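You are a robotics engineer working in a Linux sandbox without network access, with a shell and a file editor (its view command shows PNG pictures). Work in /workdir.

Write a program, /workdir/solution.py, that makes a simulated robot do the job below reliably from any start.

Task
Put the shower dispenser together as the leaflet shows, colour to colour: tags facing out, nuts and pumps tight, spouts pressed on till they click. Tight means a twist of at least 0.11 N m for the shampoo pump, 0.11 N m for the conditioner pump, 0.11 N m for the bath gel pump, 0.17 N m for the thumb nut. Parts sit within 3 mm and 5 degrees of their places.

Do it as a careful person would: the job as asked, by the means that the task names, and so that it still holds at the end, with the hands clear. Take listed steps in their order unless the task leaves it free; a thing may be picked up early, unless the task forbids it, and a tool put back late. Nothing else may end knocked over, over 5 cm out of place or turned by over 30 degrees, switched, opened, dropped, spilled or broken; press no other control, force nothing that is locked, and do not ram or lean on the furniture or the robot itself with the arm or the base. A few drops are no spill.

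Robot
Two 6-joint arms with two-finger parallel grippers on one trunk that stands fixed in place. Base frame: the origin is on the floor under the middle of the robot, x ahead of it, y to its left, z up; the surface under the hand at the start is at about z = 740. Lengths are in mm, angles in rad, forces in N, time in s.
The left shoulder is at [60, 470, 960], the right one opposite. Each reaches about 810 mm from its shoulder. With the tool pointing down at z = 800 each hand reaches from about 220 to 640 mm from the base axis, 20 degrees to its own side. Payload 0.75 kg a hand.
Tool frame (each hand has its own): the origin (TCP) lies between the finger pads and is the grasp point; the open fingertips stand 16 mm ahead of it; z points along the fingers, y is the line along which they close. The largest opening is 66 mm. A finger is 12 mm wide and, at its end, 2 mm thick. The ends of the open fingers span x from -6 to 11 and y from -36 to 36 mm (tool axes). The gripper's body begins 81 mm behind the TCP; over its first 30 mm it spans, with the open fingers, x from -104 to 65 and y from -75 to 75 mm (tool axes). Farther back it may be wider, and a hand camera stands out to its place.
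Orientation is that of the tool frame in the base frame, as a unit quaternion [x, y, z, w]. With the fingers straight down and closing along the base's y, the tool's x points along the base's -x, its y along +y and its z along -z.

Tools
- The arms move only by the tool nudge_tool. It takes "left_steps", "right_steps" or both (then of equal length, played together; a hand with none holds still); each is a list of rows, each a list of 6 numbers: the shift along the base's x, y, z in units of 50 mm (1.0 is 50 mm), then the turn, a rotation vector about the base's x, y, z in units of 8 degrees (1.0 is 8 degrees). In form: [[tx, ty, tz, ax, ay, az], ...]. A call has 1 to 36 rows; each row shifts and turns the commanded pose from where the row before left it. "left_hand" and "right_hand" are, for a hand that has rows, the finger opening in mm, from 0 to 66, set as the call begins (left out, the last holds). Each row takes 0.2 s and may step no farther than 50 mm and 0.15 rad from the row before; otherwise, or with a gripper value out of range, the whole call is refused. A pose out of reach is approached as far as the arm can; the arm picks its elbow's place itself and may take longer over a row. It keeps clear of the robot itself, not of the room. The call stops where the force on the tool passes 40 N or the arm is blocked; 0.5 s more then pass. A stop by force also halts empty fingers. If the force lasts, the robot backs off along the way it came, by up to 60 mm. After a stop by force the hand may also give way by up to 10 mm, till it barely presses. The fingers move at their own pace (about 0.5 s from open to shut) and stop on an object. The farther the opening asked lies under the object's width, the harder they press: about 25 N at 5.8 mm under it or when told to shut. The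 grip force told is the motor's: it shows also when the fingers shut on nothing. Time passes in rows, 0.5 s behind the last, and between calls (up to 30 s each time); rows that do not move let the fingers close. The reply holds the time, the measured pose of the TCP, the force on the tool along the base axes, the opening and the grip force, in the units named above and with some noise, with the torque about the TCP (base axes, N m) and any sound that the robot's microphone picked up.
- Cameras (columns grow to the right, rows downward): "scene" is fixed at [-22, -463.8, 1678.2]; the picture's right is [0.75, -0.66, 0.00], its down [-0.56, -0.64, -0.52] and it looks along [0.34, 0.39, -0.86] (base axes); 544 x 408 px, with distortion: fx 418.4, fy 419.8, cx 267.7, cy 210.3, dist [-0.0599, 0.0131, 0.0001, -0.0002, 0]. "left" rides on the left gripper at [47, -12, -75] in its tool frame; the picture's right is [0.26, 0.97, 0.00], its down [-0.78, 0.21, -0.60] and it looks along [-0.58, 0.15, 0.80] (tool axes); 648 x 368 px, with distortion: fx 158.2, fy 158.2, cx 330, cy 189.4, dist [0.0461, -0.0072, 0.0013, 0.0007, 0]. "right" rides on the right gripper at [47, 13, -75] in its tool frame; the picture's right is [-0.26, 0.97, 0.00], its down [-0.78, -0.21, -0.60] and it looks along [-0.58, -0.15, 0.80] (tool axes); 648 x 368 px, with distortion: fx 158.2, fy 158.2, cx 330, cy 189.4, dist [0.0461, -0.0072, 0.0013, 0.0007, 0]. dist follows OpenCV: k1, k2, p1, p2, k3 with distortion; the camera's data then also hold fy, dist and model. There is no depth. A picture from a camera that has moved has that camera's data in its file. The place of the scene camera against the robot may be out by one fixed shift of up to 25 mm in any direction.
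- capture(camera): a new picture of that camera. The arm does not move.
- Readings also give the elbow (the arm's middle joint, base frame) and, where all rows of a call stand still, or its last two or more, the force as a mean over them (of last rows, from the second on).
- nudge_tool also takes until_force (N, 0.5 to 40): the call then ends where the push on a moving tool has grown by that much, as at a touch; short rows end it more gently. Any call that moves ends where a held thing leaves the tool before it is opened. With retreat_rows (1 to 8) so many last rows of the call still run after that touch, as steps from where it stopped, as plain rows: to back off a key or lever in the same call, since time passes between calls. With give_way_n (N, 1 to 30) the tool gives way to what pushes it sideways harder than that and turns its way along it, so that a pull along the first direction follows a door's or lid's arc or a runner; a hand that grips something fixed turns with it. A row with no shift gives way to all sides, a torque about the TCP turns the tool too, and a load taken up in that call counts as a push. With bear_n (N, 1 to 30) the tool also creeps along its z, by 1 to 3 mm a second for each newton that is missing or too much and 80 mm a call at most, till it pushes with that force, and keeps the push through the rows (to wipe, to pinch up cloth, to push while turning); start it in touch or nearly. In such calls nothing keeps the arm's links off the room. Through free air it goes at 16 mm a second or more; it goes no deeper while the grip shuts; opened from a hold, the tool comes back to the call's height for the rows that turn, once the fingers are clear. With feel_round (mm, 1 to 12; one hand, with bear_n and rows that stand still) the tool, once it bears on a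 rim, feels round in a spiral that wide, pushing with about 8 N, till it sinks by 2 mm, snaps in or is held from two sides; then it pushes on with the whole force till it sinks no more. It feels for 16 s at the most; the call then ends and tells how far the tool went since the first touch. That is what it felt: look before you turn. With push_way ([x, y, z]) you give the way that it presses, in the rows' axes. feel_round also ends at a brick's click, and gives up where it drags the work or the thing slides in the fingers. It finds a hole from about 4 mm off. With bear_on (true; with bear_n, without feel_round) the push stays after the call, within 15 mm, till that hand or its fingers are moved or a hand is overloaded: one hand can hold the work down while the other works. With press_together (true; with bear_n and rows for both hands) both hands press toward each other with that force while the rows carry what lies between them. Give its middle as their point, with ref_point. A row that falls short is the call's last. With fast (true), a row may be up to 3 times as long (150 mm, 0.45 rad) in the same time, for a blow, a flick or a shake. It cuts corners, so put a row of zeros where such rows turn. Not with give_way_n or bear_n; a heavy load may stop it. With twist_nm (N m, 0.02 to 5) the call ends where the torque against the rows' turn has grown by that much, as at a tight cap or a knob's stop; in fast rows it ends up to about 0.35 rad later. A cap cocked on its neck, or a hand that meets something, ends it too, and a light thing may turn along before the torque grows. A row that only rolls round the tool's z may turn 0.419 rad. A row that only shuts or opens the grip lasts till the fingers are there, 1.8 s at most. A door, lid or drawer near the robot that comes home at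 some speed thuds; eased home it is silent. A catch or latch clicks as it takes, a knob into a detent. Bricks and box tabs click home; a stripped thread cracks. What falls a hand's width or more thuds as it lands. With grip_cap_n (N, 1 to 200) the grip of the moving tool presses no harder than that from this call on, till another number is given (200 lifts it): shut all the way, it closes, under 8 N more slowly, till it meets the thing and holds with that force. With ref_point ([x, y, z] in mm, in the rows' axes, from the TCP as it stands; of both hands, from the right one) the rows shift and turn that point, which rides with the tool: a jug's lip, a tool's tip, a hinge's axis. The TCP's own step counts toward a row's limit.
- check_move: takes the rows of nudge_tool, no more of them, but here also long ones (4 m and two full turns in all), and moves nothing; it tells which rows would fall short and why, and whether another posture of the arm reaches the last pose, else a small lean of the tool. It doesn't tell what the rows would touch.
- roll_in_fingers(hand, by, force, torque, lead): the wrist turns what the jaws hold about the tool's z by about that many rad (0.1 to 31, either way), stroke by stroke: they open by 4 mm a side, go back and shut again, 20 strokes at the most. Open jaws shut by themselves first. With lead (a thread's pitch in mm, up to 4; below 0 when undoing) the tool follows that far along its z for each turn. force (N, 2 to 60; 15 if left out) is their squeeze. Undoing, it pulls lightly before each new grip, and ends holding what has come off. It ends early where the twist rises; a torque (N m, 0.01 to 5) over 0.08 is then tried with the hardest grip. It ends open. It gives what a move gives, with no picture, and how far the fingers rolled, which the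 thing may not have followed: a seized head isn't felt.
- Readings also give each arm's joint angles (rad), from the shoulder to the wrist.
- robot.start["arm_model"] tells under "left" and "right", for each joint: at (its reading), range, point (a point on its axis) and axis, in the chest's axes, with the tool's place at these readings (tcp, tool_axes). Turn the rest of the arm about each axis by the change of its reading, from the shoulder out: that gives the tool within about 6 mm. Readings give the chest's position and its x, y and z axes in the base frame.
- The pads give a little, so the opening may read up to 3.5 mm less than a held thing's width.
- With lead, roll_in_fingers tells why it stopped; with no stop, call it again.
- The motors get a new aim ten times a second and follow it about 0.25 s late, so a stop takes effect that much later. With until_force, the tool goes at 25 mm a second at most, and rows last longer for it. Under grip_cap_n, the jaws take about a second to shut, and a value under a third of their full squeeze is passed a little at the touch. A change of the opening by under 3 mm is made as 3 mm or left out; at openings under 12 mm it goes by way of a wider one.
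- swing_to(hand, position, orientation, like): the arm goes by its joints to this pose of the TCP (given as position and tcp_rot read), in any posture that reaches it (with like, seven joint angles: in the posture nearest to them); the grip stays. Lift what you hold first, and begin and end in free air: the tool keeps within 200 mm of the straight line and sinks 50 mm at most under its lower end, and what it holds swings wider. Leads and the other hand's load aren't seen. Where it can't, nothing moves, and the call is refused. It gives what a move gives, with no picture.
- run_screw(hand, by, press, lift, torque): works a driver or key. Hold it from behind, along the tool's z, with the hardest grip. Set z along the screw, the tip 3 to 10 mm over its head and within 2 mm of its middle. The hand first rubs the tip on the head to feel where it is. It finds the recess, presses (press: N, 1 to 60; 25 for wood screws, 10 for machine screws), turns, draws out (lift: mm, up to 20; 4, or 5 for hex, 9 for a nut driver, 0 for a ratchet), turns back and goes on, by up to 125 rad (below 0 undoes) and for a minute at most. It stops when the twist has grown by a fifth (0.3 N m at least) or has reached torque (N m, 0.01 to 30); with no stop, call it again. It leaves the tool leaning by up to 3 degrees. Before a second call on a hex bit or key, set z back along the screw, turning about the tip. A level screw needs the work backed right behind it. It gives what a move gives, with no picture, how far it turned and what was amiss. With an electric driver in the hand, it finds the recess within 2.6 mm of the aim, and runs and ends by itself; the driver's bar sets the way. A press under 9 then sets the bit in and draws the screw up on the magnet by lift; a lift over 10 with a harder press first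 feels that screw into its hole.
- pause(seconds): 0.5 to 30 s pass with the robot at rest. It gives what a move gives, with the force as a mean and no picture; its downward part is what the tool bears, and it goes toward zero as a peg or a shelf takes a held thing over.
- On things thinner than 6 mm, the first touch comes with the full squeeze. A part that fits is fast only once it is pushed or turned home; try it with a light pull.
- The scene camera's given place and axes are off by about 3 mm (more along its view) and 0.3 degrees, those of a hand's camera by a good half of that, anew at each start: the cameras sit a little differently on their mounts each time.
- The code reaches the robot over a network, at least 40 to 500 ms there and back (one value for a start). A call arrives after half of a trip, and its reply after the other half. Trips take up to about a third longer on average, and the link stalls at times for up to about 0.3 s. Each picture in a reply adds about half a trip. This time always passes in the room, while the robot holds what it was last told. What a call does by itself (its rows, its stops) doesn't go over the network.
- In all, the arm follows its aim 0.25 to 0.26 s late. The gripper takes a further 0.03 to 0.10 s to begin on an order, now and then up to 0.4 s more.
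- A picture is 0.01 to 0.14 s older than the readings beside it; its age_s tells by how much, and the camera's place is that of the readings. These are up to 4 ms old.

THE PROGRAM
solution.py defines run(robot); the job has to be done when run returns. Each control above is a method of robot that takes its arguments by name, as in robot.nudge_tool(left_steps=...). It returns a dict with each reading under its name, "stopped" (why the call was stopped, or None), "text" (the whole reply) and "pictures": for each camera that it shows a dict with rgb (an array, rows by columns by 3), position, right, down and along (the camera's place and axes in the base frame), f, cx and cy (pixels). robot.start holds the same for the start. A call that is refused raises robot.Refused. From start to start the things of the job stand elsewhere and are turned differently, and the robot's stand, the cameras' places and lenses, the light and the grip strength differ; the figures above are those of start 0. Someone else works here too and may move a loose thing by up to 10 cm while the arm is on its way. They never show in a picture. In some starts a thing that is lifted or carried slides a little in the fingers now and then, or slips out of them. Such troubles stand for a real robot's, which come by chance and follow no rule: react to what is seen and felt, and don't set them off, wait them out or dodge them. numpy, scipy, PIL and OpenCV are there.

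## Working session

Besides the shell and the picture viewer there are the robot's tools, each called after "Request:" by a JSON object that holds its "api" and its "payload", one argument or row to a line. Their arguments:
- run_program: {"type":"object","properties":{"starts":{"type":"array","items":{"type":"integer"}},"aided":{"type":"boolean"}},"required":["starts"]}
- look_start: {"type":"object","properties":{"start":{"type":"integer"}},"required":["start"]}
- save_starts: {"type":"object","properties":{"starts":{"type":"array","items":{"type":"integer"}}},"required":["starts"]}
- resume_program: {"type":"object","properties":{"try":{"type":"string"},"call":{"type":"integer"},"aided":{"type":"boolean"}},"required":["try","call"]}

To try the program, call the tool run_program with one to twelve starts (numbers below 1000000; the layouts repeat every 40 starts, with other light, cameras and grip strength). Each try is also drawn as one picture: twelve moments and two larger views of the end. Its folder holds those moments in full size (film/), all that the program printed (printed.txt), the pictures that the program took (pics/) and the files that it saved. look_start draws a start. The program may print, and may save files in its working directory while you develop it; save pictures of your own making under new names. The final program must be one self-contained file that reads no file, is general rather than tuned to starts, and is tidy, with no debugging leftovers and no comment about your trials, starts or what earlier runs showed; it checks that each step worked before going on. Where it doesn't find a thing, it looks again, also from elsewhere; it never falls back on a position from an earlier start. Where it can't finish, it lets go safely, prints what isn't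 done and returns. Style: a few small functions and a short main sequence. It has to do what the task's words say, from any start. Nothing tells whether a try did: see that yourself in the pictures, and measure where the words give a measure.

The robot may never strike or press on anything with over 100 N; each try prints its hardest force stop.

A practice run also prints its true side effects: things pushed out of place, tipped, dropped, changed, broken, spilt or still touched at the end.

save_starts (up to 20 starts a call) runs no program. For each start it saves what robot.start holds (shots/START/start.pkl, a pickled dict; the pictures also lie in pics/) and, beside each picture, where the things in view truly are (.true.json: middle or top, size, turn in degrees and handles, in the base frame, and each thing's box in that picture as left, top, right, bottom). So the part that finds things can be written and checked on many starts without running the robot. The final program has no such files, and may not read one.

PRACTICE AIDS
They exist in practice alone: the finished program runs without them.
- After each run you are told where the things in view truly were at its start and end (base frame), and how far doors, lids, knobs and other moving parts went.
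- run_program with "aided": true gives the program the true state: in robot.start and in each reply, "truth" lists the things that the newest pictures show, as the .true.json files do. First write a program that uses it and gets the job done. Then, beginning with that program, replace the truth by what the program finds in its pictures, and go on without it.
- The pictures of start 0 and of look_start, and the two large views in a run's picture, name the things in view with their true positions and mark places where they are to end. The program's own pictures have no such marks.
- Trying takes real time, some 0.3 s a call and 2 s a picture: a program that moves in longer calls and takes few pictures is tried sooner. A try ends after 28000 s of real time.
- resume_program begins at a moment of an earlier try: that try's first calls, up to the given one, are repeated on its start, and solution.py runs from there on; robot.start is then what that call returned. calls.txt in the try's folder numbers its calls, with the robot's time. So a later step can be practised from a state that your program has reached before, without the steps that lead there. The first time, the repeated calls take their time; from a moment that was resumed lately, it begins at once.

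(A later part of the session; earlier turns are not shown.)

```bash
cd /workdir; ls src; wc -l src/[a-h]_*.py; cat src/g_job.py
```

```text
__pycache__
a_kin.py
b_models.py
build.py
c_vision.py
cfg.json
ch.py
ck.py
crop.py
d_arm.py
data.py
dev_wrapper.py
dry.py
e.py
e_plan.py
ed.py
exp.py
f_bench.py
fake.py
final.py
g_job.py
gr.py
gr2.py
hook1.py
hook2.py
hook3.py
hook4.py
hook5.py
ins.py
mid.py
mkfound.py
notes.py
nt.sh
ov.py
par.sh
pp.py
py.py
raw.py
replay.py
show.py
slips.py
sm.py
stock.py
sy.py
t.py
t_arr.py
t_cm.py
t_dr.py
t_dr2.py
t_edge.py
t_gr.py
t_gr2.py
t_gr3.py
t_gr4.py
t_ink.py
t_ink2.py
t_k.py
t_k2.py
t_lag.py
t_lm.py
t_lo.py
t_nut.py
t_nw.py
t_plan.py
t_pr.py
t_pu.py
t_rim.py
t_rk.py
t_scan.py
t_shape.py
t_sp.py
t_sp2.py
t_sp3.py
t_tag.py
t_tl.py
t_tl2.py
t_tl3.py
t_top.py
t_ts.py
t_ts2.py
t_ts3.py
t_ts4.py
t_tt.py
tk.py
top.py
tp.sh
tpr.sh
tr.py
why.py
   141 src/a_kin.py
   314 src/b_models.py
   404 src/c_vision.py
   273 src/d_arm.py
   391 src/e_plan.py
   246 src/f_bench.py
   666 src/g_job.py
  2435 total
from f_bench import *  # DEV
from notes import compare, checkpoint  # DEV

# ---------------------------------------------------------------- close looks

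INK = 0.045


def around(pose, reach):
    x, y = pose[:2, 3]
    return x - reach, x + reach, y - reach, y + reach


def locate(bench, picture, thing):
    """Bring the pose of a loose thing up to date from a close picture; it becomes None if the thing is gone."""
    view, old = bench.view(picture, thing), thing.pose
    fit = fit_on_table([view], thing, old, 5)
    for gain, rest in [(0, shift(*-old[:2, 3], -TABLE) @ old)] + [(0.2, rest) for rest in thing.rests]:
        if fit.share < 0.75:
            found = Finder([picture], [inv(view[1])], around(old, 24)).scan(thing, rest, 3)
            fits = [fit_on_table([view], thing, grounded(thing, pose, bench.known()), 5) for _, pose in found]
            fit = max((other for other in fits if other.count > 24 and other.worth() > fit.worth() + gain), key=Fit.worth, default=fit)
    note('locate', thing.name, fit.share, fit.count, gap(old, fit.pose) / UNITS, compare(bench, thing, fit.pose))  # DEV
    unmoved = thing.model.material[0] in BAY and norm(gap(old, fit.pose) * [1, 1, 1, 40, 40, 40]) < 3.5
    if fit.share > (0.25 if unmoved else 0.5):
        thing.last_seen, thing.pose = old, thing.turned_like(fit.pose, old)
    else:
        thing.lose()
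        find_things(bench, [picture], [thing], around(old, 130))


def look_round(bench, thing, spot):
    """Look from low down and from up to three sides for a thing that is still missing."""
    arm = min(bench.arms, key=lambda arm: norm(spot[:3, 3] - SHOULDER[arm.side]))
    way, pictures = bearing(arm, spot[:, 3]), []
    for aside in (0, 0.8, -0.8):
        if thing.pose is None:
            eye = np.r_[spot[:2, 3], TABLE] + apply(turn(2, way + aside), (-60, 0, 175))
            pictures += look_from(bench, stances(arm, eye, way + aside) + stances(arm, eye + 70 * UP, way + aside))
            find_things(bench, pictures, [thing] * (len(pictures) > 1), around(spot, 170))


def search(bench, thing):
    """Look for a thing round where it was last seen, then all over the table, then from lower down, then under the pumps."""
    if thing.last_seen is not None:
        look_round(bench, thing, thing.last_seen)
        if thing.pose is None:
            take_stock(bench)
    for x, y in product((300, 550), (-400, -150, 150, 400)):
        look_round(bench, thing, on_table(x, y, 0))
    for pump, spot in [(part, part.pose) for part in bench.loose_parts() if isinstance(part, Pump)]:
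        if thing.pose is None and isinstance(thing, Nut):
            with suppress(OutOfReach):
                move_aside(bench, pump)
                look_round(bench, thing, spot)
    if thing.pose is None:
        raise Trouble(f"the {thing.name} is not to be seen")


def ink(picture, pose, low, high):
    """How dark the darkest line is between two heights on the front of a tag at a pose in the camera's frame."""
    face = np.stack(np.meshgrid(np.arange(-14, 15), -2, np.arange(low - 7, high + 8), indexing="ij"), -1)[:, 0]
    rows = sample(picture.rgb, picture.pixels(apply(pose, face))).mean(0) + 7
    light, colour = np.log(rows.sum(1)), np.ptp(rows, axis=1) / rows.max(1)
    bare = light * (colour > 0.65 * np.median(colour))
    return max(min(bare[k - 7:k].max(), bare[k:k + 8].max()) - light[k] for k in range(7, len(light) - 7))


def read_tag(bench, tag):
    """Find out which face of a tag bears the print, looking first at the likelier one, and flip its pose to suit."""
    front = np.array([-1, 0, 0]) if tag.last_seen is None else -tag.pose[:3, 1]
    tag.pose = max((tag.pose @ spin for spin in spins(2)), key=lambda pose: -pose[:3, 1] @ (front + 2 * UP))
    for side in (-1, 1):
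        for picture in look_at(bench, apply(tag.pose, tag.model.centre), side * tag.pose[:3, 1]):
            locate(bench, picture, tag)
            if tag.pose is None:
                return
            frame, lying = inv(bench.calibration.camera(picture)), abs(tag.pose[2, 1]) > 0.7
            facing = [tag.pose @ flip for flip in tag.flips if inv(frame @ tag.pose @ flip)[1, 3] < 0]
            pose = max(facing, key=lambda pose: pose[2, 2] * (not lying) + ink(picture, frame @ pose, 25, 29) - ink(picture, frame @ pose, 5, 9))
            note('ink', side, ink(picture, frame @ pose, 14, 22))  # DEV
            printed = ink(picture, frame @ pose, 14, 22) > INK
            if printed or lying:
                tag.pose = pose if printed else pose @ turn(2, np.pi)
                return


def study_grip(bench, arm, turned=0.07):
    """Measure how the held thing sits in the fingers, in which a spout may have turned by that angle; gives the picture."""
    picture, thing, hand = arm.look(), arm.held, inv(bench.calibration.mount(arm))
    old = arm.in_hand  # DEV
    if isinstance(thing, (Nut, Spout)):
        spread = [2, 0.4, 0.7, 0.03, 0] if isinstance(thing, Nut) else [2, 0.4, 2, 0.15, turned]
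        arm.in_hand = fit_by_contrast(picture, hand, thing.model, arm.in_hand, spread)
    else:
        arm.in_hand = fit_by_edges((picture, hand, bench.view(picture)[2]), thing, arm.in_hand)
    note('in hand', thing.name, six_of(inv(PADS) @ arm.in_hand @ inv(old) @ PADS) / UNITS)  # DEV
    picture.screens.append((thing.model, hand @ arm.in_hand))
    return picture


def tag_shown(tag, picture, frame, screens):
    """Whether a view, not edge on, shows a tag's colour ending where it should, and print on its front alone."""
    pose = frame @ tag.pose
    side, (inside, outside) = unit(inv(pose)[:3, 3])[1], colour_across(picture, tag.model, pose, screens, 2.5)
    ends = (inside > 0.4 * np.percentile(inside, 80)) & (inside > 1.6 * outside + 10)
    printed = ink(picture, pose @ turn(2, np.pi * (side > 0)), 14, 22) > INK
    note('seat', tag.name, ends.mean(), len(ends), side, printed)  # DEV
    return abs(side) > 0.3 and ends.mean() > 0.7 and printed == (side < 0)


def seat_shown(bench, picture, part):
    """How surely a picture shows a part where it has been put: 0, 1 or 2."""
    watch_holder(bench, picture)
    view, spread = bench.view(picture, part), np.array([1.5, 1.5, 1, 0.02, 0.02, 0.04]) * (1 + part.thread / 6)
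    if isinstance(part, Tag):
        return 2 * tag_shown(part, *view)
    fit = max((Fit([view], part.model, shift(z=z) @ part.pose, spread) for z in {0, part.thread}), key=Fit.worth)
    miss = six_of(inv(part.pose) @ part.turned_like(fit.pose, part.pose))
    note('seat', part.name, fit.share, fit.count, miss / UNITS, compare(bench, part, part.pose))  # DEV
    near = norm(miss[:3]) < 4.5 + 1.3 * part.thread and norm(miss[3:]) < (6 + part.thread) * DEG
    return near * sum(fit.share > part.faint + more for more in (0, 0.15))


def check_seat(bench, part):
    """Make sure by one clear picture or two faint ones that a part sits where it has been put."""
    point, back, sure = apply(part.pose, part.model.points[0]), bench.holder.pose[:3, 1], 0
    close = (picture for normal in (-back, UP, back) for picture in look_at(bench, point, normal))
    for picture in chain([arm.look() for arm in bench.arms if not arm.parked], close):
        sure += seat_shown(bench, picture, part)
        if sure > 1:
            return
    part.lose()
    raise Trouble(f"the {part.name} does not sit right")


def spout_angle(bench, spout):
    """By what angle a seated spout is turned from the front, as far as that can be seen."""
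    for picture in look_at(bench, apply(spout.pose, spout.model.centre), UP):
        check_holder(bench, picture)
        goal = bench.calibration.holder() @ spout.place
        return gap(goal, fit_by_contrast(picture, bench.view(picture)[1], spout.model, goal, [1.5, 1.5, 0.7, 0, 0.15]))[5]
    return 0.0


def tipped(degrees):
    return shift(z=7) @ turn(0, degrees * DEG) @ shift(z=-7)


def tag_lean(bench, tag):
    """By how many degrees a seated tag leans forward, as far as that can be seen."""
    for picture in look_at(bench, apply(tag.pose, (0, -10, 33)), UP):
        check_holder(bench, picture)
        _, frame, screens = bench.view(picture, tag)
        steps = {lean: np.subtract(*colour_across(picture, tag.model, frame @ tag.pose @ tipped(lean), screens, 1.2)) for lean in range(-8, 9)}
        note('lean', tag.name, inv(frame @ tag.pose)[:3, 3], np.array([s.mean() for s in steps.values()]).round(), compare(bench, tag, tag.pose))  # DEV
        return max(sorted(steps, key=abs), key=lambda lean: steps[lean].mean())
    return 0


# ---------------------------------------------------------------- handling


def above(hold):
    return hold.arm.joints(shift(*hold.way) @ hold.pose @ hold.grip)


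def choose(bench, thing, plan):
    """The first of the ways to move a thing, as plan(room, holds) gives them, for which the arm finds its routes."""
    room = bench.room(thing)
    holds = [Hold(0, arm, inv(arm.in_hand), arm.opening + 1.5) for arm in bench.arms if arm.held is thing]
    options = list(plan(room, holds or list(takes(room, fresh_holds(bench.arms, thing), thing, thing.pose))))
    for tries, put in product((0, 400), options):
        arm, start = put.arm, put.arm.q if holds else above(put.then)
        if route(room, arm, start, above(put), put.width, thing, inv(put.grip), tries):
            if holds or route(bench.room(), arm, arm.q, start, min(66, put.width + WIDE), tries=tries):
                note('chose', thing.name, arm.side, put.cost, put.width, put.pose[:3, 3], leaning(put.pose @ put.grip) / 1.2 / DEG, tries)  # DEV
                return put
    raise OutOfReach(f"no hand can move the {thing.name}")


def approach(bench, thing, plan):
    """Bring a hand over a thing till a close picture shows it there; gives how to take it and where to put it."""
    for _ in range(5):
        if thing.pose is None:
            search(bench, thing)
        if isinstance(thing, Tag):
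            read_tag(bench, thing)
        elif take_cost(bench.arms, bench.room(thing).poses, thing) > AWKWARD:
            for picture in look_at(bench, apply(thing.pose, thing.model.centre), UP):
                locate(bench, picture, thing)
        if thing.pose is None:
            continue
        lay_bare(bench, thing)
        put = choose(bench, thing, plan)
        thing.tried += (put,)
        travel(bench, put.arm, above(put.then), min(66, put.width + WIDE))
        locate(bench, put.arm.look(), thing)
        for hold in takes(bench.room(thing), [put.then], thing, thing.pose) if thing.pose is not None else ():
            if norm(gap(hold.pose @ hold.grip, put.then.pose @ put.grip) * [1, 1, 1, 50, 50, 50]) < 12:
                return hold, put
    raise Trouble(f"the {thing.name} does not stay where it is seen")


def grasp(hold, flat=False):
    """Come down and shut the fingers; on a flat thing, only once they touch what it lies on."""
    arm, tool = hold.arm, hold.pose @ hold.grip
    arm.go(shift(*hold.way * 0.7) @ tool)
    arm.go(shift(*unit(hold.way) * 3) @ tool, 15)
    arm.settle(tool, 1.0)
    if flat:
        sink(arm, tool, -5)
    arm.jaws(0)
    note('grasp', hold.width, arm.opening, arm.grip, six_of(inv(tool) @ arm.tool()) / UNITS)  # DEV
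    if not max(0.8, hold.width - 4.5) < arm.opening < hold.width + 3:
        raise Trouble("the fingers did not shut as they should")


def pick_up(bench, thing, hold):
    arm = hold.arm
    grasp(hold, thing.top(thing.pose) - thing.bottom(thing.pose) < 8 and thing.top(thing.pose) < TABLE + 15)
    x, _, z = (inv(arm.tool()) @ hold.pose @ hold.grip)[:3, 3]
    arm.hold(thing, shift(x, 0, z) @ inv(hold.grip))
    thing.pose = None
    arm.go(shift(*hold.way) @ hold.pose @ hold.grip, 12)
    study_grip(bench, arm, 0.15)


def height_over(arm, tool):
    return (arm.tool() @ PADS - tool @ PADS)[2, 3]


def sink(arm, tool, floor):
    """Lower the held part step by step, till it is down to a height over a pose or sinks no more; gives its height."""
    before, height = np.inf, height_over(arm, tool)
    while floor < height < before - 1:
        arm.go(shift(z=height - 3) @ tool, 3, 2)
        before, height = height, height_over(arm, tool)
    note('sink', gap(tool, arm.tool()) / UNITS)  # DEV
    return height


def gauge(arm, tool, ledge):
    """Touch the stud with the nut off its middle; gives the tool pose that this shows to be right.

    A nut that touches much too soon has slid away from the camera, which a picture hardly shows.
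    """
    beside = shift(*6 * tool[:2, 1]) @ tool
    arm.go(shift(z=ledge + 9) @ beside, 15)
    arm.settle(shift(z=ledge + 8) @ beside)
    arm.go(shift(z=ledge + 2) @ beside, 3, 0)
    early = sink(arm, beside, ledge - 9) - ledge
    if abs(early) > 8:
        raise Trouble(f"the {arm.held.name} does not meet its stud")
    arm.go(shift(z=ledge + early + 7) @ beside, 5)
    sight = unit((tool @ arm.in_hand - tool @ arm.mount)[:3, 3])
    return shift(*sight[:2] * max(0, early - 1.5) / min(sight[2], -0.7), early) @ tool


def pass_ledge(arm, tool, ledge):
    """Lower the held part into an opening, feeling round for it if the part catches."""
    part, floor = arm.held, max(0, ledge - 30)
    arm.go(shift(z=ledge + 6) @ tool, 15)
    arm.settle(shift(z=ledge + 5.5) @ tool, 0.7)
    arm.go(shift(z=ledge - 2) @ tool, 3, 0)
    height, drift = sink(arm, tool, floor - 5), np.zeros(2)
    for size, rock in ((0.7, 0), (1, 0.7), (1.3, 2.5), (0.7, 1.5), (1.7, 0), (0, 0)):
        if not -4 < height < ledge + 15:
            break
        if height < floor + part.proud and (floor or norm(gap(tool, arm.tool())[:2]) < 7):
            return
        if size:
            drift = np.clip(drift + gap(tool, arm.tool())[:2] / 2, -3.5, 3.5)
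            arm.rake(shift(*-drift, height - 0.5) @ tool, size * part.feel, rock / part.model.corners[:, 0].max())
            dropped = height_over(arm, tool) < height - 1.5
            note('raked', size, gap(tool, arm.tool()) / UNITS)  # DEV
            height = sink(arm, shift(*gap(tool, arm.tool())[:2] if dropped else -drift) @ tool, floor - 5)
    if not (isinstance(part, Pump) and -4 < height < ledge + 7 < 20):
< truncated lines 377-436 >
...ool, arm.tool()) / UNITS)  # DEV
    release(arm)


def adjust(bench, part, change):
    """Take hold of a seated part again, if a hand can, and move it a little in its own frame."""
    for hold in islice(takes(bench.room(part), usual_holds(bench.arms, part), part, part.pose), 1):
        arm = hold.arm
        travel(bench, arm, above(hold), hold.width + WIDE)
        grasp(hold)
        arm.go(part.pose @ change @ inv(part.pose) @ arm.tool(), 5, 1)
        arm.jaws(hold.width + NARROW)
        arm.go(shift(*hold.way) @ arm.tool(), 15)


def point_spout(bench, spout):
    """Turn a spout that has ended askew to the front. Against its pump's thread only the play of the refill may be used."""
    angle = spout_angle(bench, spout)
    note('spout angle', angle / DEG, compare(bench, spout, spout.pose))  # DEV
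    if abs(angle) > 4.2 * DEG:
        adjust(bench, spout, turn(2, np.clip(-0.65 * angle, -7 * DEG, 3.5 * DEG)))
        note('spout angle', spout_angle(bench, spout) / DEG, compare(bench, spout, spout.pose))  # DEV


def right_tags(bench):
    """Stand a tag upright again if the work has shaken it into leaning in its clip, as compared with the others."""
    tags = [tag for tag in bench.steps[0] if tag.done]
    leans = [tag_lean(bench, tag) for tag in tags]
    for tag, lean in zip(tags, leans):
        for _ in range(2):
            if abs(lean - np.median(leans)) >= 4:
                adjust(bench, tag, tipped(4 * np.sign(np.median(leans) - lean)))
                lean = tag_lean(bench, tag)


def stroke(arm, axis, grip, first, last, part, slowly):
    """Grip a part anew and turn it, fast while it is far from the thread's end; tells whether the twist stopped it."""
    arm.swing(axis, grip, arm.angle_round(axis, grip, first, last), first, 0.4)
    arm.settle(axis @ turn(2, first) @ grip, 1.8)
    arm.jaws(0)
    if abs(arm.opening + 1 - part.hold[1]) > 3.5:
        part.missed += 1
        if part.missed % 2 == 0:
            part.lose()
        raise Moved(f"the {part.name} is not between the fingers")
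    span, step = (0.9, 0.04) if slowly else (first - last, 0.4) if part.turned + first - last < part.whole_turn() - 1.2 else (5, 0.14)
    try:
        arm.swing(shift(z=-1.5) @ axis, grip, first, max(last, first - span), step, twist_nm=part.twists[slowly])
    except Stopped:
        if "torque" not in arm.reply["stopped"]:
            raise
    turned, tight = first - arm.angle_round(axis, grip, first, last), bool(arm.reply["stopped"])
    note('stroke', turned, tight, arm.opening, gap(axis @ turn(2, first - turned) @ grip, arm.tool())[:5] / UNITS[:5], arm.reply[arm.side + '_moment'], arm.sounds)  # DEV
    part.turned += max(turned, 0.1)
    arm.jaws(part.hold[1] + NARROW)
    return tight


def screw_tight(bench, part):
    """Run a part down its thread till the twist grows, then tighten it slowly."""
    worth, *choice = best_stroke(bench.room(part), bench.arms, part, bench.calibration.holder() @ part.place)
    if not worth:
        raise OutOfReach(f"no hand can turn the {part.name}")
    arm, grip, first, last = choice
    note('screw', arm.side, leaning(grip) / 1.2 / DEG, first - last)  # DEV
    travel(bench, arm, arm.joints(shift(z=40) @ bench.calibration.holder() @ part.place @ turn(2, first) @ grip), part.hold[1] + NARROW)
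    check_holder(bench, arm.look())
    arm.go(shift(z=part.thread) @ bench.calibration.holder() @ part.place @ turn(2, first) @ grip, 12)
    strokes = stops = 0
    while stops < 2 or stops < 5 and part.turned < part.whole_turn() - 2:
        part.seat = shift(z=0.6 * part.thread * max(0, 1 - part.turned / part.whole_turn())) @ part.place
        tight = stroke(arm, bench.calibration.holder() @ part.seat, grip, first, last, part, stops > 0)
        strokes, stops = strokes + 1, (stops + 1) * tight
        if part.turned > 1.3 * part.whole_turn() + 8:
            part.turned = 0.0
            raise Trouble(f"the {part.name} does not get tight")
        if strokes % 3 == 0:
            check_holder(bench, arm.look(), 1.5)
    note('screwed', part.turned / 2 / np.pi, compare(bench, part, bench.calibration.holder() @ part.place))  # DEV
    part.seat = part.place
    arm.go(shift(z=45) @ arm.tool(), 15)


def fetch(bench, part, plan):
    """Get a part into a hand; gives where to put it."""
    if any(arm.held is part for arm in bench.arms):
        return choose(bench, part, plan)
    hold, put = approach(bench, part, plan)
    pick_up(bench, part, hold)
    return put


def bring(bench, part):
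    """Take a part to its place on the holder: by way of the table if it is far, or would not go in as it is held."""
    def goal():
        return bench.calibration.holder() @ part.place @ shift(z=part.thread)

    if any(arm.held is part and arm.tries > (not isinstance(part, Nut)) for arm in bench.arms):
        with suppress(OutOfReach):
            move_aside(bench, part)
    for _ in range(4):
        put = fetch(bench, part, lambda room, holds: transfers(room, bench.arms, holds, part, goal()))
        if norm(gap(put.pose, goal())[:3]) < 1:
            return put_in(bench, put.arm, put.pose)
        put_down(bench, put.arm, put.pose)
    raise Trouble(f"the {part.name} cannot be brought to its place")


# ---------------------------------------------------------------- making room


def move_aside(bench, part, way=()):
    """Put a part where it is easy to take and not in the holder's way."""
    def plan(room, holds):
        later = Room(room.poses + [(Dispenser, pose) for pose in (bench.holder.pose, *way[::-3])], room.edge)
        return set_downs(later, holds, part, usual_holds(bench.arms, part), (380, 0.8 * SHOULDER[holds[0].arm.side][1])) if holds else []

    put = fetch(bench, part, plan)
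    put_down(bench, put.arm, put.pose)


def drag(bench, thing, hold, way):
    """Slide the holder or the pump stand over the table, pulling as hard as it takes."""
    arm, pull = hold.arm, np.zeros(3)
    note('drag', thing.name, arm.side, hold.grip[:3, 3], gap(way[0], way[-1]) / UNITS)  # DEV
    travel(bench, arm, above(hold), min(66, hold.width + WIDE))
    if thing is bench.holder:
        check_holder(bench, arm.look())
    grasp(hold)
    for pose in way[1:] + way[-1:] * 4:
        if norm(gap(arm.tool(), way[-1] @ hold.grip)[:2]) > 4:
            arm.follow(arm.path(line(arm.tool(), pose @ hold.grip, 6)), pull)
            pull += 0.12 * gap(arm.tool(), pose @ hold.grip)[:3] * [1, 1, 0]
            pull *= min(1, 14 / norm(pull))
            note('pull', pull, gap(arm.tool(), pose @ hold.grip) / UNITS)  # DEV
    arm.relax()
    arm.hold(thing, inv(hold.grip))
    release(arm)
    if thing is bench.holder:
        bench.calibration.loosen_holder(0, thing.pose)
        find_holder_again(bench)


def pull_holder(bench, hold, way):
    for part in in_the_way(bench.loose_parts(), way):
        move_aside(bench, part, way)
    drag(bench, bench.holder, hold, way)


def blockers(bench, part):
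    """The things that have to make way before a part can be taken."""
    others = sorted(bench.known(part), key=lambda thing: (isinstance(thing, (Holder, PumpStand)), norm(gap(thing.pose, part.pose)[:2])))[::-1]
    if take_cost(bench.arms, bench.room(part).poses, part) < AWKWARD:
        return []
    movable = [thing for thing in others if isinstance(thing, PumpStand) or thing in bench.loose_parts() or (thing,) == bench.built()]
    stay, found = [(thing, thing.pose) for thing in others if thing not in movable], []
    limit = max(AWKWARD, take_cost(bench.arms, stay, part) + 6)
    for thing in movable:
        if norm(gap(thing.pose, part.pose)[:2]) > 300 or take_cost(bench.arms, [*stay, (thing, thing.pose)], part) < limit:
            stay.append((thing, thing.pose))
        else:
            found.append(thing)
    return found[::-1]


def clear_away(bench, thing, part):
    """Move a thing that keeps the hands from a part."""
    if thing is bench.stand:
        thing.first_pose = thing.pose if thing.first_pose is None else thing.first_pose
        for _, hold, way in stand_shifts(bench.room(), bench.arms, thing, part)[:1]:
            drag(bench, thing, hold, way)
    elif thing is bench.holder:
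        fixed = [(other, other.pose) for other in bench.known() if isinstance(other, Fixture)]
        options = islice(pulls(bench.room(), bench.arms, thing, bench.loose_parts()), 40)
        options = [(cost + take_cost(bench.arms, [*fixed, (thing, way[-1])], part), hold, way) for cost, hold, way in options if not in_the_way([part], way)]
        for _, hold, way in sorted(options, key=itemgetter(0))[:1]:
            pull_holder(bench, hold, way)
    else:
        move_aside(bench, thing)


def lay_bare(bench, part):
    """Move away whatever keeps the hands from a part, as far as that can be done."""
    bench.waiting.append(part)
    for thing in blockers(bench, part):
        note('blocked', part.name, 'by', thing.name)  # DEV
        if thing not in bench.waiting:
            with suppress(OutOfReach):
                clear_away(bench, thing, part)
    bench.waiting.pop()


def draw_near(bench, parts):
    """Draw the holder to where the places of some parts are within easy reach."""
    for _ in range(4):
        best = next(pulls(bench.room(), bench.arms, bench.holder, parts), [np.inf])
        note('remoteness', remoteness(bench.holder.pose, parts), best[0])  # DEV
        if best[0] > remoteness(bench.holder.pose, parts):
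            return
        pull_holder(bench, *best[1:])


def make_room(bench):
    """Draw the holder within easy reach, and fetch the parts that lie on it or that it would hide once it is full."""
    if bench.built() != (bench.holder,): return  # DEV
    draw_near(bench, bench.loose_parts())
    for part in bench.loose_parts():
        later = [(thing, thing.pose) for thing in bench.known() if isinstance(thing, Fixture) and not isinstance(thing, PumpStand)]
        hidden = isinstance(part, (Nut, Pump, Spout)) and take_cost(bench.arms, [*later, (Dispenser, bench.holder.pose)], part) > AWKWARD
        if hidden or in_the_way([part], [bench.holder.pose]):
            note('early', part.name, hidden)  # DEV
            with suppress(OutOfReach):
                move_aside(bench, part)


def put_stand_back(bench):
    stand, first = bench.stand, bench.stand.first_pose
    if first is not None and norm(gap(stand.pose, first)[:2]) > 38:
        near = [pose for pose in line(stand.pose, first, 8) if norm(gap(pose, first)[:2]) < 36]
        for hold, way in slides(bench.room(), bench.arms, stand, near[::-1]):
            return drag(bench, stand, hold, way)
        raise OutOfReach("no hand can put the pump stand back")


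# ---------------------------------------------------------------- the job


def back_off(bench):
    """After a trouble: note what has left the fingers, and take the working hand out, upward or along the fingers."""
    for arm in bench.arms:
        if not arm.parked:
            if arm.held is not None and ("left the tool" in str(arm.reply["stopped"]) or arm.opening < max(0.8, arm.held_width - 8)):
                arm.held.last_seen = arm.tool() @ arm.in_hand
                arm.hold(None)
            if arm.held is None:
                arm.jaws(min(66, arm.opening + NARROW))
            room, tool = bench.room(), arm.tool()
            rise = (45 if arm.held is None else max(arm.held.ledges) + 25) - max(0, tool[2, 3] - TABLE - 150)
            paths = [arm.path([shift(*way * k) @ tool for k in np.arange(0, max(1, rise), 8)]) for way in (UP, 0.2 * UP - tool[:3, 2])]
            free = [min(room.clearance(arm, q, arm.opening) for q in path[len(path) // 2:]) for path in paths]
            arm.follow(paths[int(free[0] < min(2, free[1]))])


def recover(bench, part=None):
    """After a trouble, get back to where work on a part can begin anew."""
    bench.waiting.clear()
    back_off(bench)
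    if isinstance(bench.trouble, Moved):
        find_holder_again(bench)
    for other in chain(*bench.steps):
        if other.pose is None and other.last_seen is not None and other not in (part, *(arm.held for arm in bench.arms)):
            look_round(bench, other, other.last_seen)
    for arm in bench.arms:
        if arm.held not in (None, part):
            move_aside(bench, arm.held)
    if isinstance(bench.trouble, OutOfReach) and part in bench.known():
        with suppress(OutOfReach):
            draw_near(bench, [part])
    if isinstance(bench.trouble, OutOfReach) and part in bench.loose_parts():
        for other in [other for other in bench.loose_parts() if other is not part and abs(other.pose[1, 3]) < 180][:2]:
            with suppress(OutOfReach):
                move_aside(bench, other)
        part.lose()
    bench.trouble = None


def persist(bench, work, *what, attempts=8):
    """Do a piece of work, and after a trouble try it again from where things stand."""
    for _ in range(attempts):
        try:
            if bench.trouble:
                recover(bench, *what)
            return work(bench, *what)
        except Trouble as trouble:
            note('TROUBLE', trouble)  # DEV
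            bench.trouble = trouble
            checkpoint(bench, None)  # DEV
    raise bench.trouble


def install(bench, part):
    if part.seat is None:
        bring(bench, part)
    if isinstance(part, Spout):
        point_spout(bench, part)
    elif not isinstance(part, Nut):
        check_seat(bench, part)
    if part.thread:
        screw_tight(bench, part)
    part.done = True


def next_part(bench, step):
    """Of a step's parts that are left, one that lies free and belongs farthest from the hand on its side."""
    def urgency(part):
        if part.pose is None:
            return 0
        shoulder = SHOULDER["left" if part.pose[1, 3] > 0 else "right"]
        return norm((bench.holder.pose @ part.place)[:3, 3] - shoulder) - 200 * covered(bench.room(part).poses, part)
    return max((part for part in step if not part.done), key=urgency, default=None)


def assemble(bench):
    checkpoint(bench, bench.holder)  # DEV
    with suppress(Trouble):
        for part in chain(*bench.steps):
            if part.pose is None:
                persist(bench, search, part, attempts=2)
    with suppress(Trouble):
        persist(bench, make_room)
    for step in bench.steps:
        while part := next_part(bench, step):
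            checkpoint(bench, part)  # DEV
            persist(bench, install, part)
    checkpoint(bench, bench.holder)  # DEV


def run(robot):
    bench = Bench(robot)
    try:
        persist(bench, get_bearings, attempts=3)
        assemble(bench)
    except Trouble as trouble:
        print(f"Stopped: {trouble}. Not done:", ", ".join(part.name for part in chain(*bench.steps) if not part.done))
    for tidy_up in (right_tags, put_stand_back, park):
        try:
            persist(bench, tidy_up)
        except Trouble as trouble:
            print(f"Not tidied up: {trouble}.")
```

```bash
cd /workdir; sed -n 250,375p src/g_job.py
```

```text
    arm.settle(shift(z=ledge + 8) @ beside)
    arm.go(shift(z=ledge + 2) @ beside, 3, 0)
    early = sink(arm, beside, ledge - 9) - ledge
    if abs(early) > 8:
        raise Trouble(f"the {arm.held.name} does not meet its stud")
    arm.go(shift(z=ledge + early + 7) @ beside, 5)
    sight = unit((tool @ arm.in_hand - tool @ arm.mount)[:3, 3])
    return shift(*sight[:2] * max(0, early - 1.5) / min(sight[2], -0.7), early) @ tool


def pass_ledge(arm, tool, ledge):
    """Lower the held part into an opening, feeling round for it if the part catches."""
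    part, floor = arm.held, max(0, ledge - 30)
    arm.go(shift(z=ledge + 6) @ tool, 15)
    arm.settle(shift(z=ledge + 5.5) @ tool, 0.7)
    arm.go(shift(z=ledge - 2) @ tool, 3, 0)
    height, drift = sink(arm, tool, floor - 5), np.zeros(2)
    for size, rock in ((0.7, 0), (1, 0.7), (1.3, 2.5), (0.7, 1.5), (1.7, 0), (0, 0)):
        if not -4 < height < ledge + 15:
            break
        if height < floor + part.proud and (floor or norm(gap(tool, arm.tool())[:2]) < 7):
            return
        if size:
            drift = np.clip(drift + gap(tool, arm.tool())[:2] / 2, -3.5, 3.5)
            arm.rake(shift(*-drift, height - 0.5) @ tool, size * part.feel, rock / part.model.corners[:, 0].max())
            dropped = height_over(arm, tool) < height - 1.5
            note('raked', size, gap(tool, arm.tool()) / UNITS)  # DEV
            height = sink(arm, shift(*gap(tool, arm.tool())[:2] if dropped else -drift) @ tool, floor - 5)
    if not (isinstance(part, Pump) and -4 < height < ledge + 7 < 20):
        raise Trouble(f"the {part.name} does not go in")


def press_home(bench, arm, goal):
    """Turn a spout to the front and press till it clicks; from then on it must not be twisted, or its pump comes loose."""
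    for _ in range(3):
        pose = arm.tool() @ arm.in_hand
        angle = gap(pose, goal)[5]
        note('yaw', angle / DEG, compare(bench, arm.held, pose))  # DEV
        if abs(angle) < 1.2 * DEG:
            break
        arm.go(pose @ turn(2, angle) @ inv(arm.in_hand), 5, 1.5)
        study_grip(bench, arm, 0.02)
    tool = shift(z=-2) @ arm.tool()
    for push in (9, 13, 17, 22, 28):
        if "snap" not in arm.sounds:
            arm.follow(arm.path([tool] * 2), -push * UP)
            note('press', push, gap(tool, arm.tool()) / UNITS, arm.reply[arm.side + '_wrist_force'], arm.sounds)  # DEV
    arm.follow([arm.q], -3 * UP)
    if "snap" not in arm.sounds:
        raise Trouble(f"the {arm.held.name} does not click")


def release(arm):
    thing, rise = arm.held, way_up(arm.held, arm.tool() @ arm.in_hand, inv(arm.in_hand))
    thing.pose = arm.tool() @ arm.in_hand
    arm.hold(None)
    arm.jaws(min(66, arm.opening + 1.5 + NARROW))
    arm.go(shift(*rise) @ arm.tool(), 15)


def put_in(bench, arm, goal):
    """Put the held part on the holder and let go of it once it is down."""
    part, seat = arm.held, inv(bench.calibration.holder()) @ goal
    travel(bench, arm, arm.joints(shift(*way_up(part, goal, inv(arm.in_hand), part.ledges)) @ goal @ inv(arm.in_hand)))
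    check_holder(bench, study_grip(bench, arm))
    note('hover', compare(bench, part, arm.tool() @ arm.in_hand))  # DEV
    goal, arm.sounds = bench.calibration.holder() @ seat, ""
    arm.tries += 1
    for ledge in part.ledges:
        tool = goal @ inv(arm.in_hand)
        pass_ledge(arm, gauge(arm, tool, ledge) if isinstance(part, Nut) else tool, ledge)
        study_grip(bench, arm, 0.035)
        note('passed', tilt_of(arm.tool() @ arm.in_hand) / DEG, compare(bench, part, arm.tool() @ arm.in_hand))  # DEV
        if tilt_of(arm.tool() @ arm.in_hand) > 16 * DEG:
            raise Trouble(f"the {part.name} has tipped over in the fingers")
    if isinstance(part, Spout):
        press_home(bench, arm, goal)
    part.seat, part.turned = seat, 0.0
    release(arm)
    note('placed', compare(bench, part, bench.calibration.holder() @ seat))  # DEV


def put_down(bench, arm, spot):
    """Set the held thing down on the table."""
    tool = shift(z=-SET_DOWN) @ spot @ inv(arm.in_hand)
    travel(bench, arm, arm.joints(shift(*way_up(arm.held, spot, inv(arm.in_hand))) @ tool))
    arm.go(shift(z=7) @ tool, 15)
    arm.go(shift(z=-2) @ tool, 3, 2)
    note('set down', gap(tool, arm.tool()) / UNITS)  # DEV
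    release(arm)


def adjust(bench, part, change):
    """Take hold of a seated part again, if a hand can, and move it a little in its own frame."""
    for hold in islice(takes(bench.room(part), usual_holds(bench.arms, part), part, part.pose), 1):
        arm = hold.arm
        travel(bench, arm, above(hold), hold.width + WIDE)
        grasp(hold)
        arm.go(part.pose @ change @ inv(part.pose) @ arm.tool(), 5, 1)
        arm.jaws(hold.width + NARROW)
        arm.go(shift(*hold.way) @ arm.tool(), 15)


def point_spout(bench, spout):
    """Turn a spout that has ended askew to the front. Against its pump's thread only the play of the refill may be used."""
    angle = spout_angle(bench, spout)
    note('spout angle', angle / DEG, compare(bench, spout, spout.pose))  # DEV
    if abs(angle) > 4.2 * DEG:
        adjust(bench, spout, turn(2, np.clip(-0.65 * angle, -7 * DEG, 3.5 * DEG)))
        note('spout angle', spout_angle(bench, spout) / DEG, compare(bench, spout, spout.pose))  # DEV


def right_tags(bench):
    """Stand a tag upright again if the work has shaken it into leaning in its clip, as compared with the others."""
    tags = [tag for tag in bench.steps[0] if tag.done]
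    leans = [tag_lean(bench, tag) for tag in tags]
    for tag, lean in zip(tags, leans):
        for _ in range(2):
            if abs(lean - np.median(leans)) >= 4:
                adjust(bench, tag, tipped(4 * np.sign(np.median(leans) - lean)))
                lean = tag_lean(bench, tag)


def stroke(arm, axis, grip, first, last, part, slowly):
    """Grip a part anew and turn it, fast while it is far from the thread's end; tells whether the twist stopped it."""
    arm.swing(axis, grip, arm.angle_round(axis, grip, first, last), first, 0.4)
```

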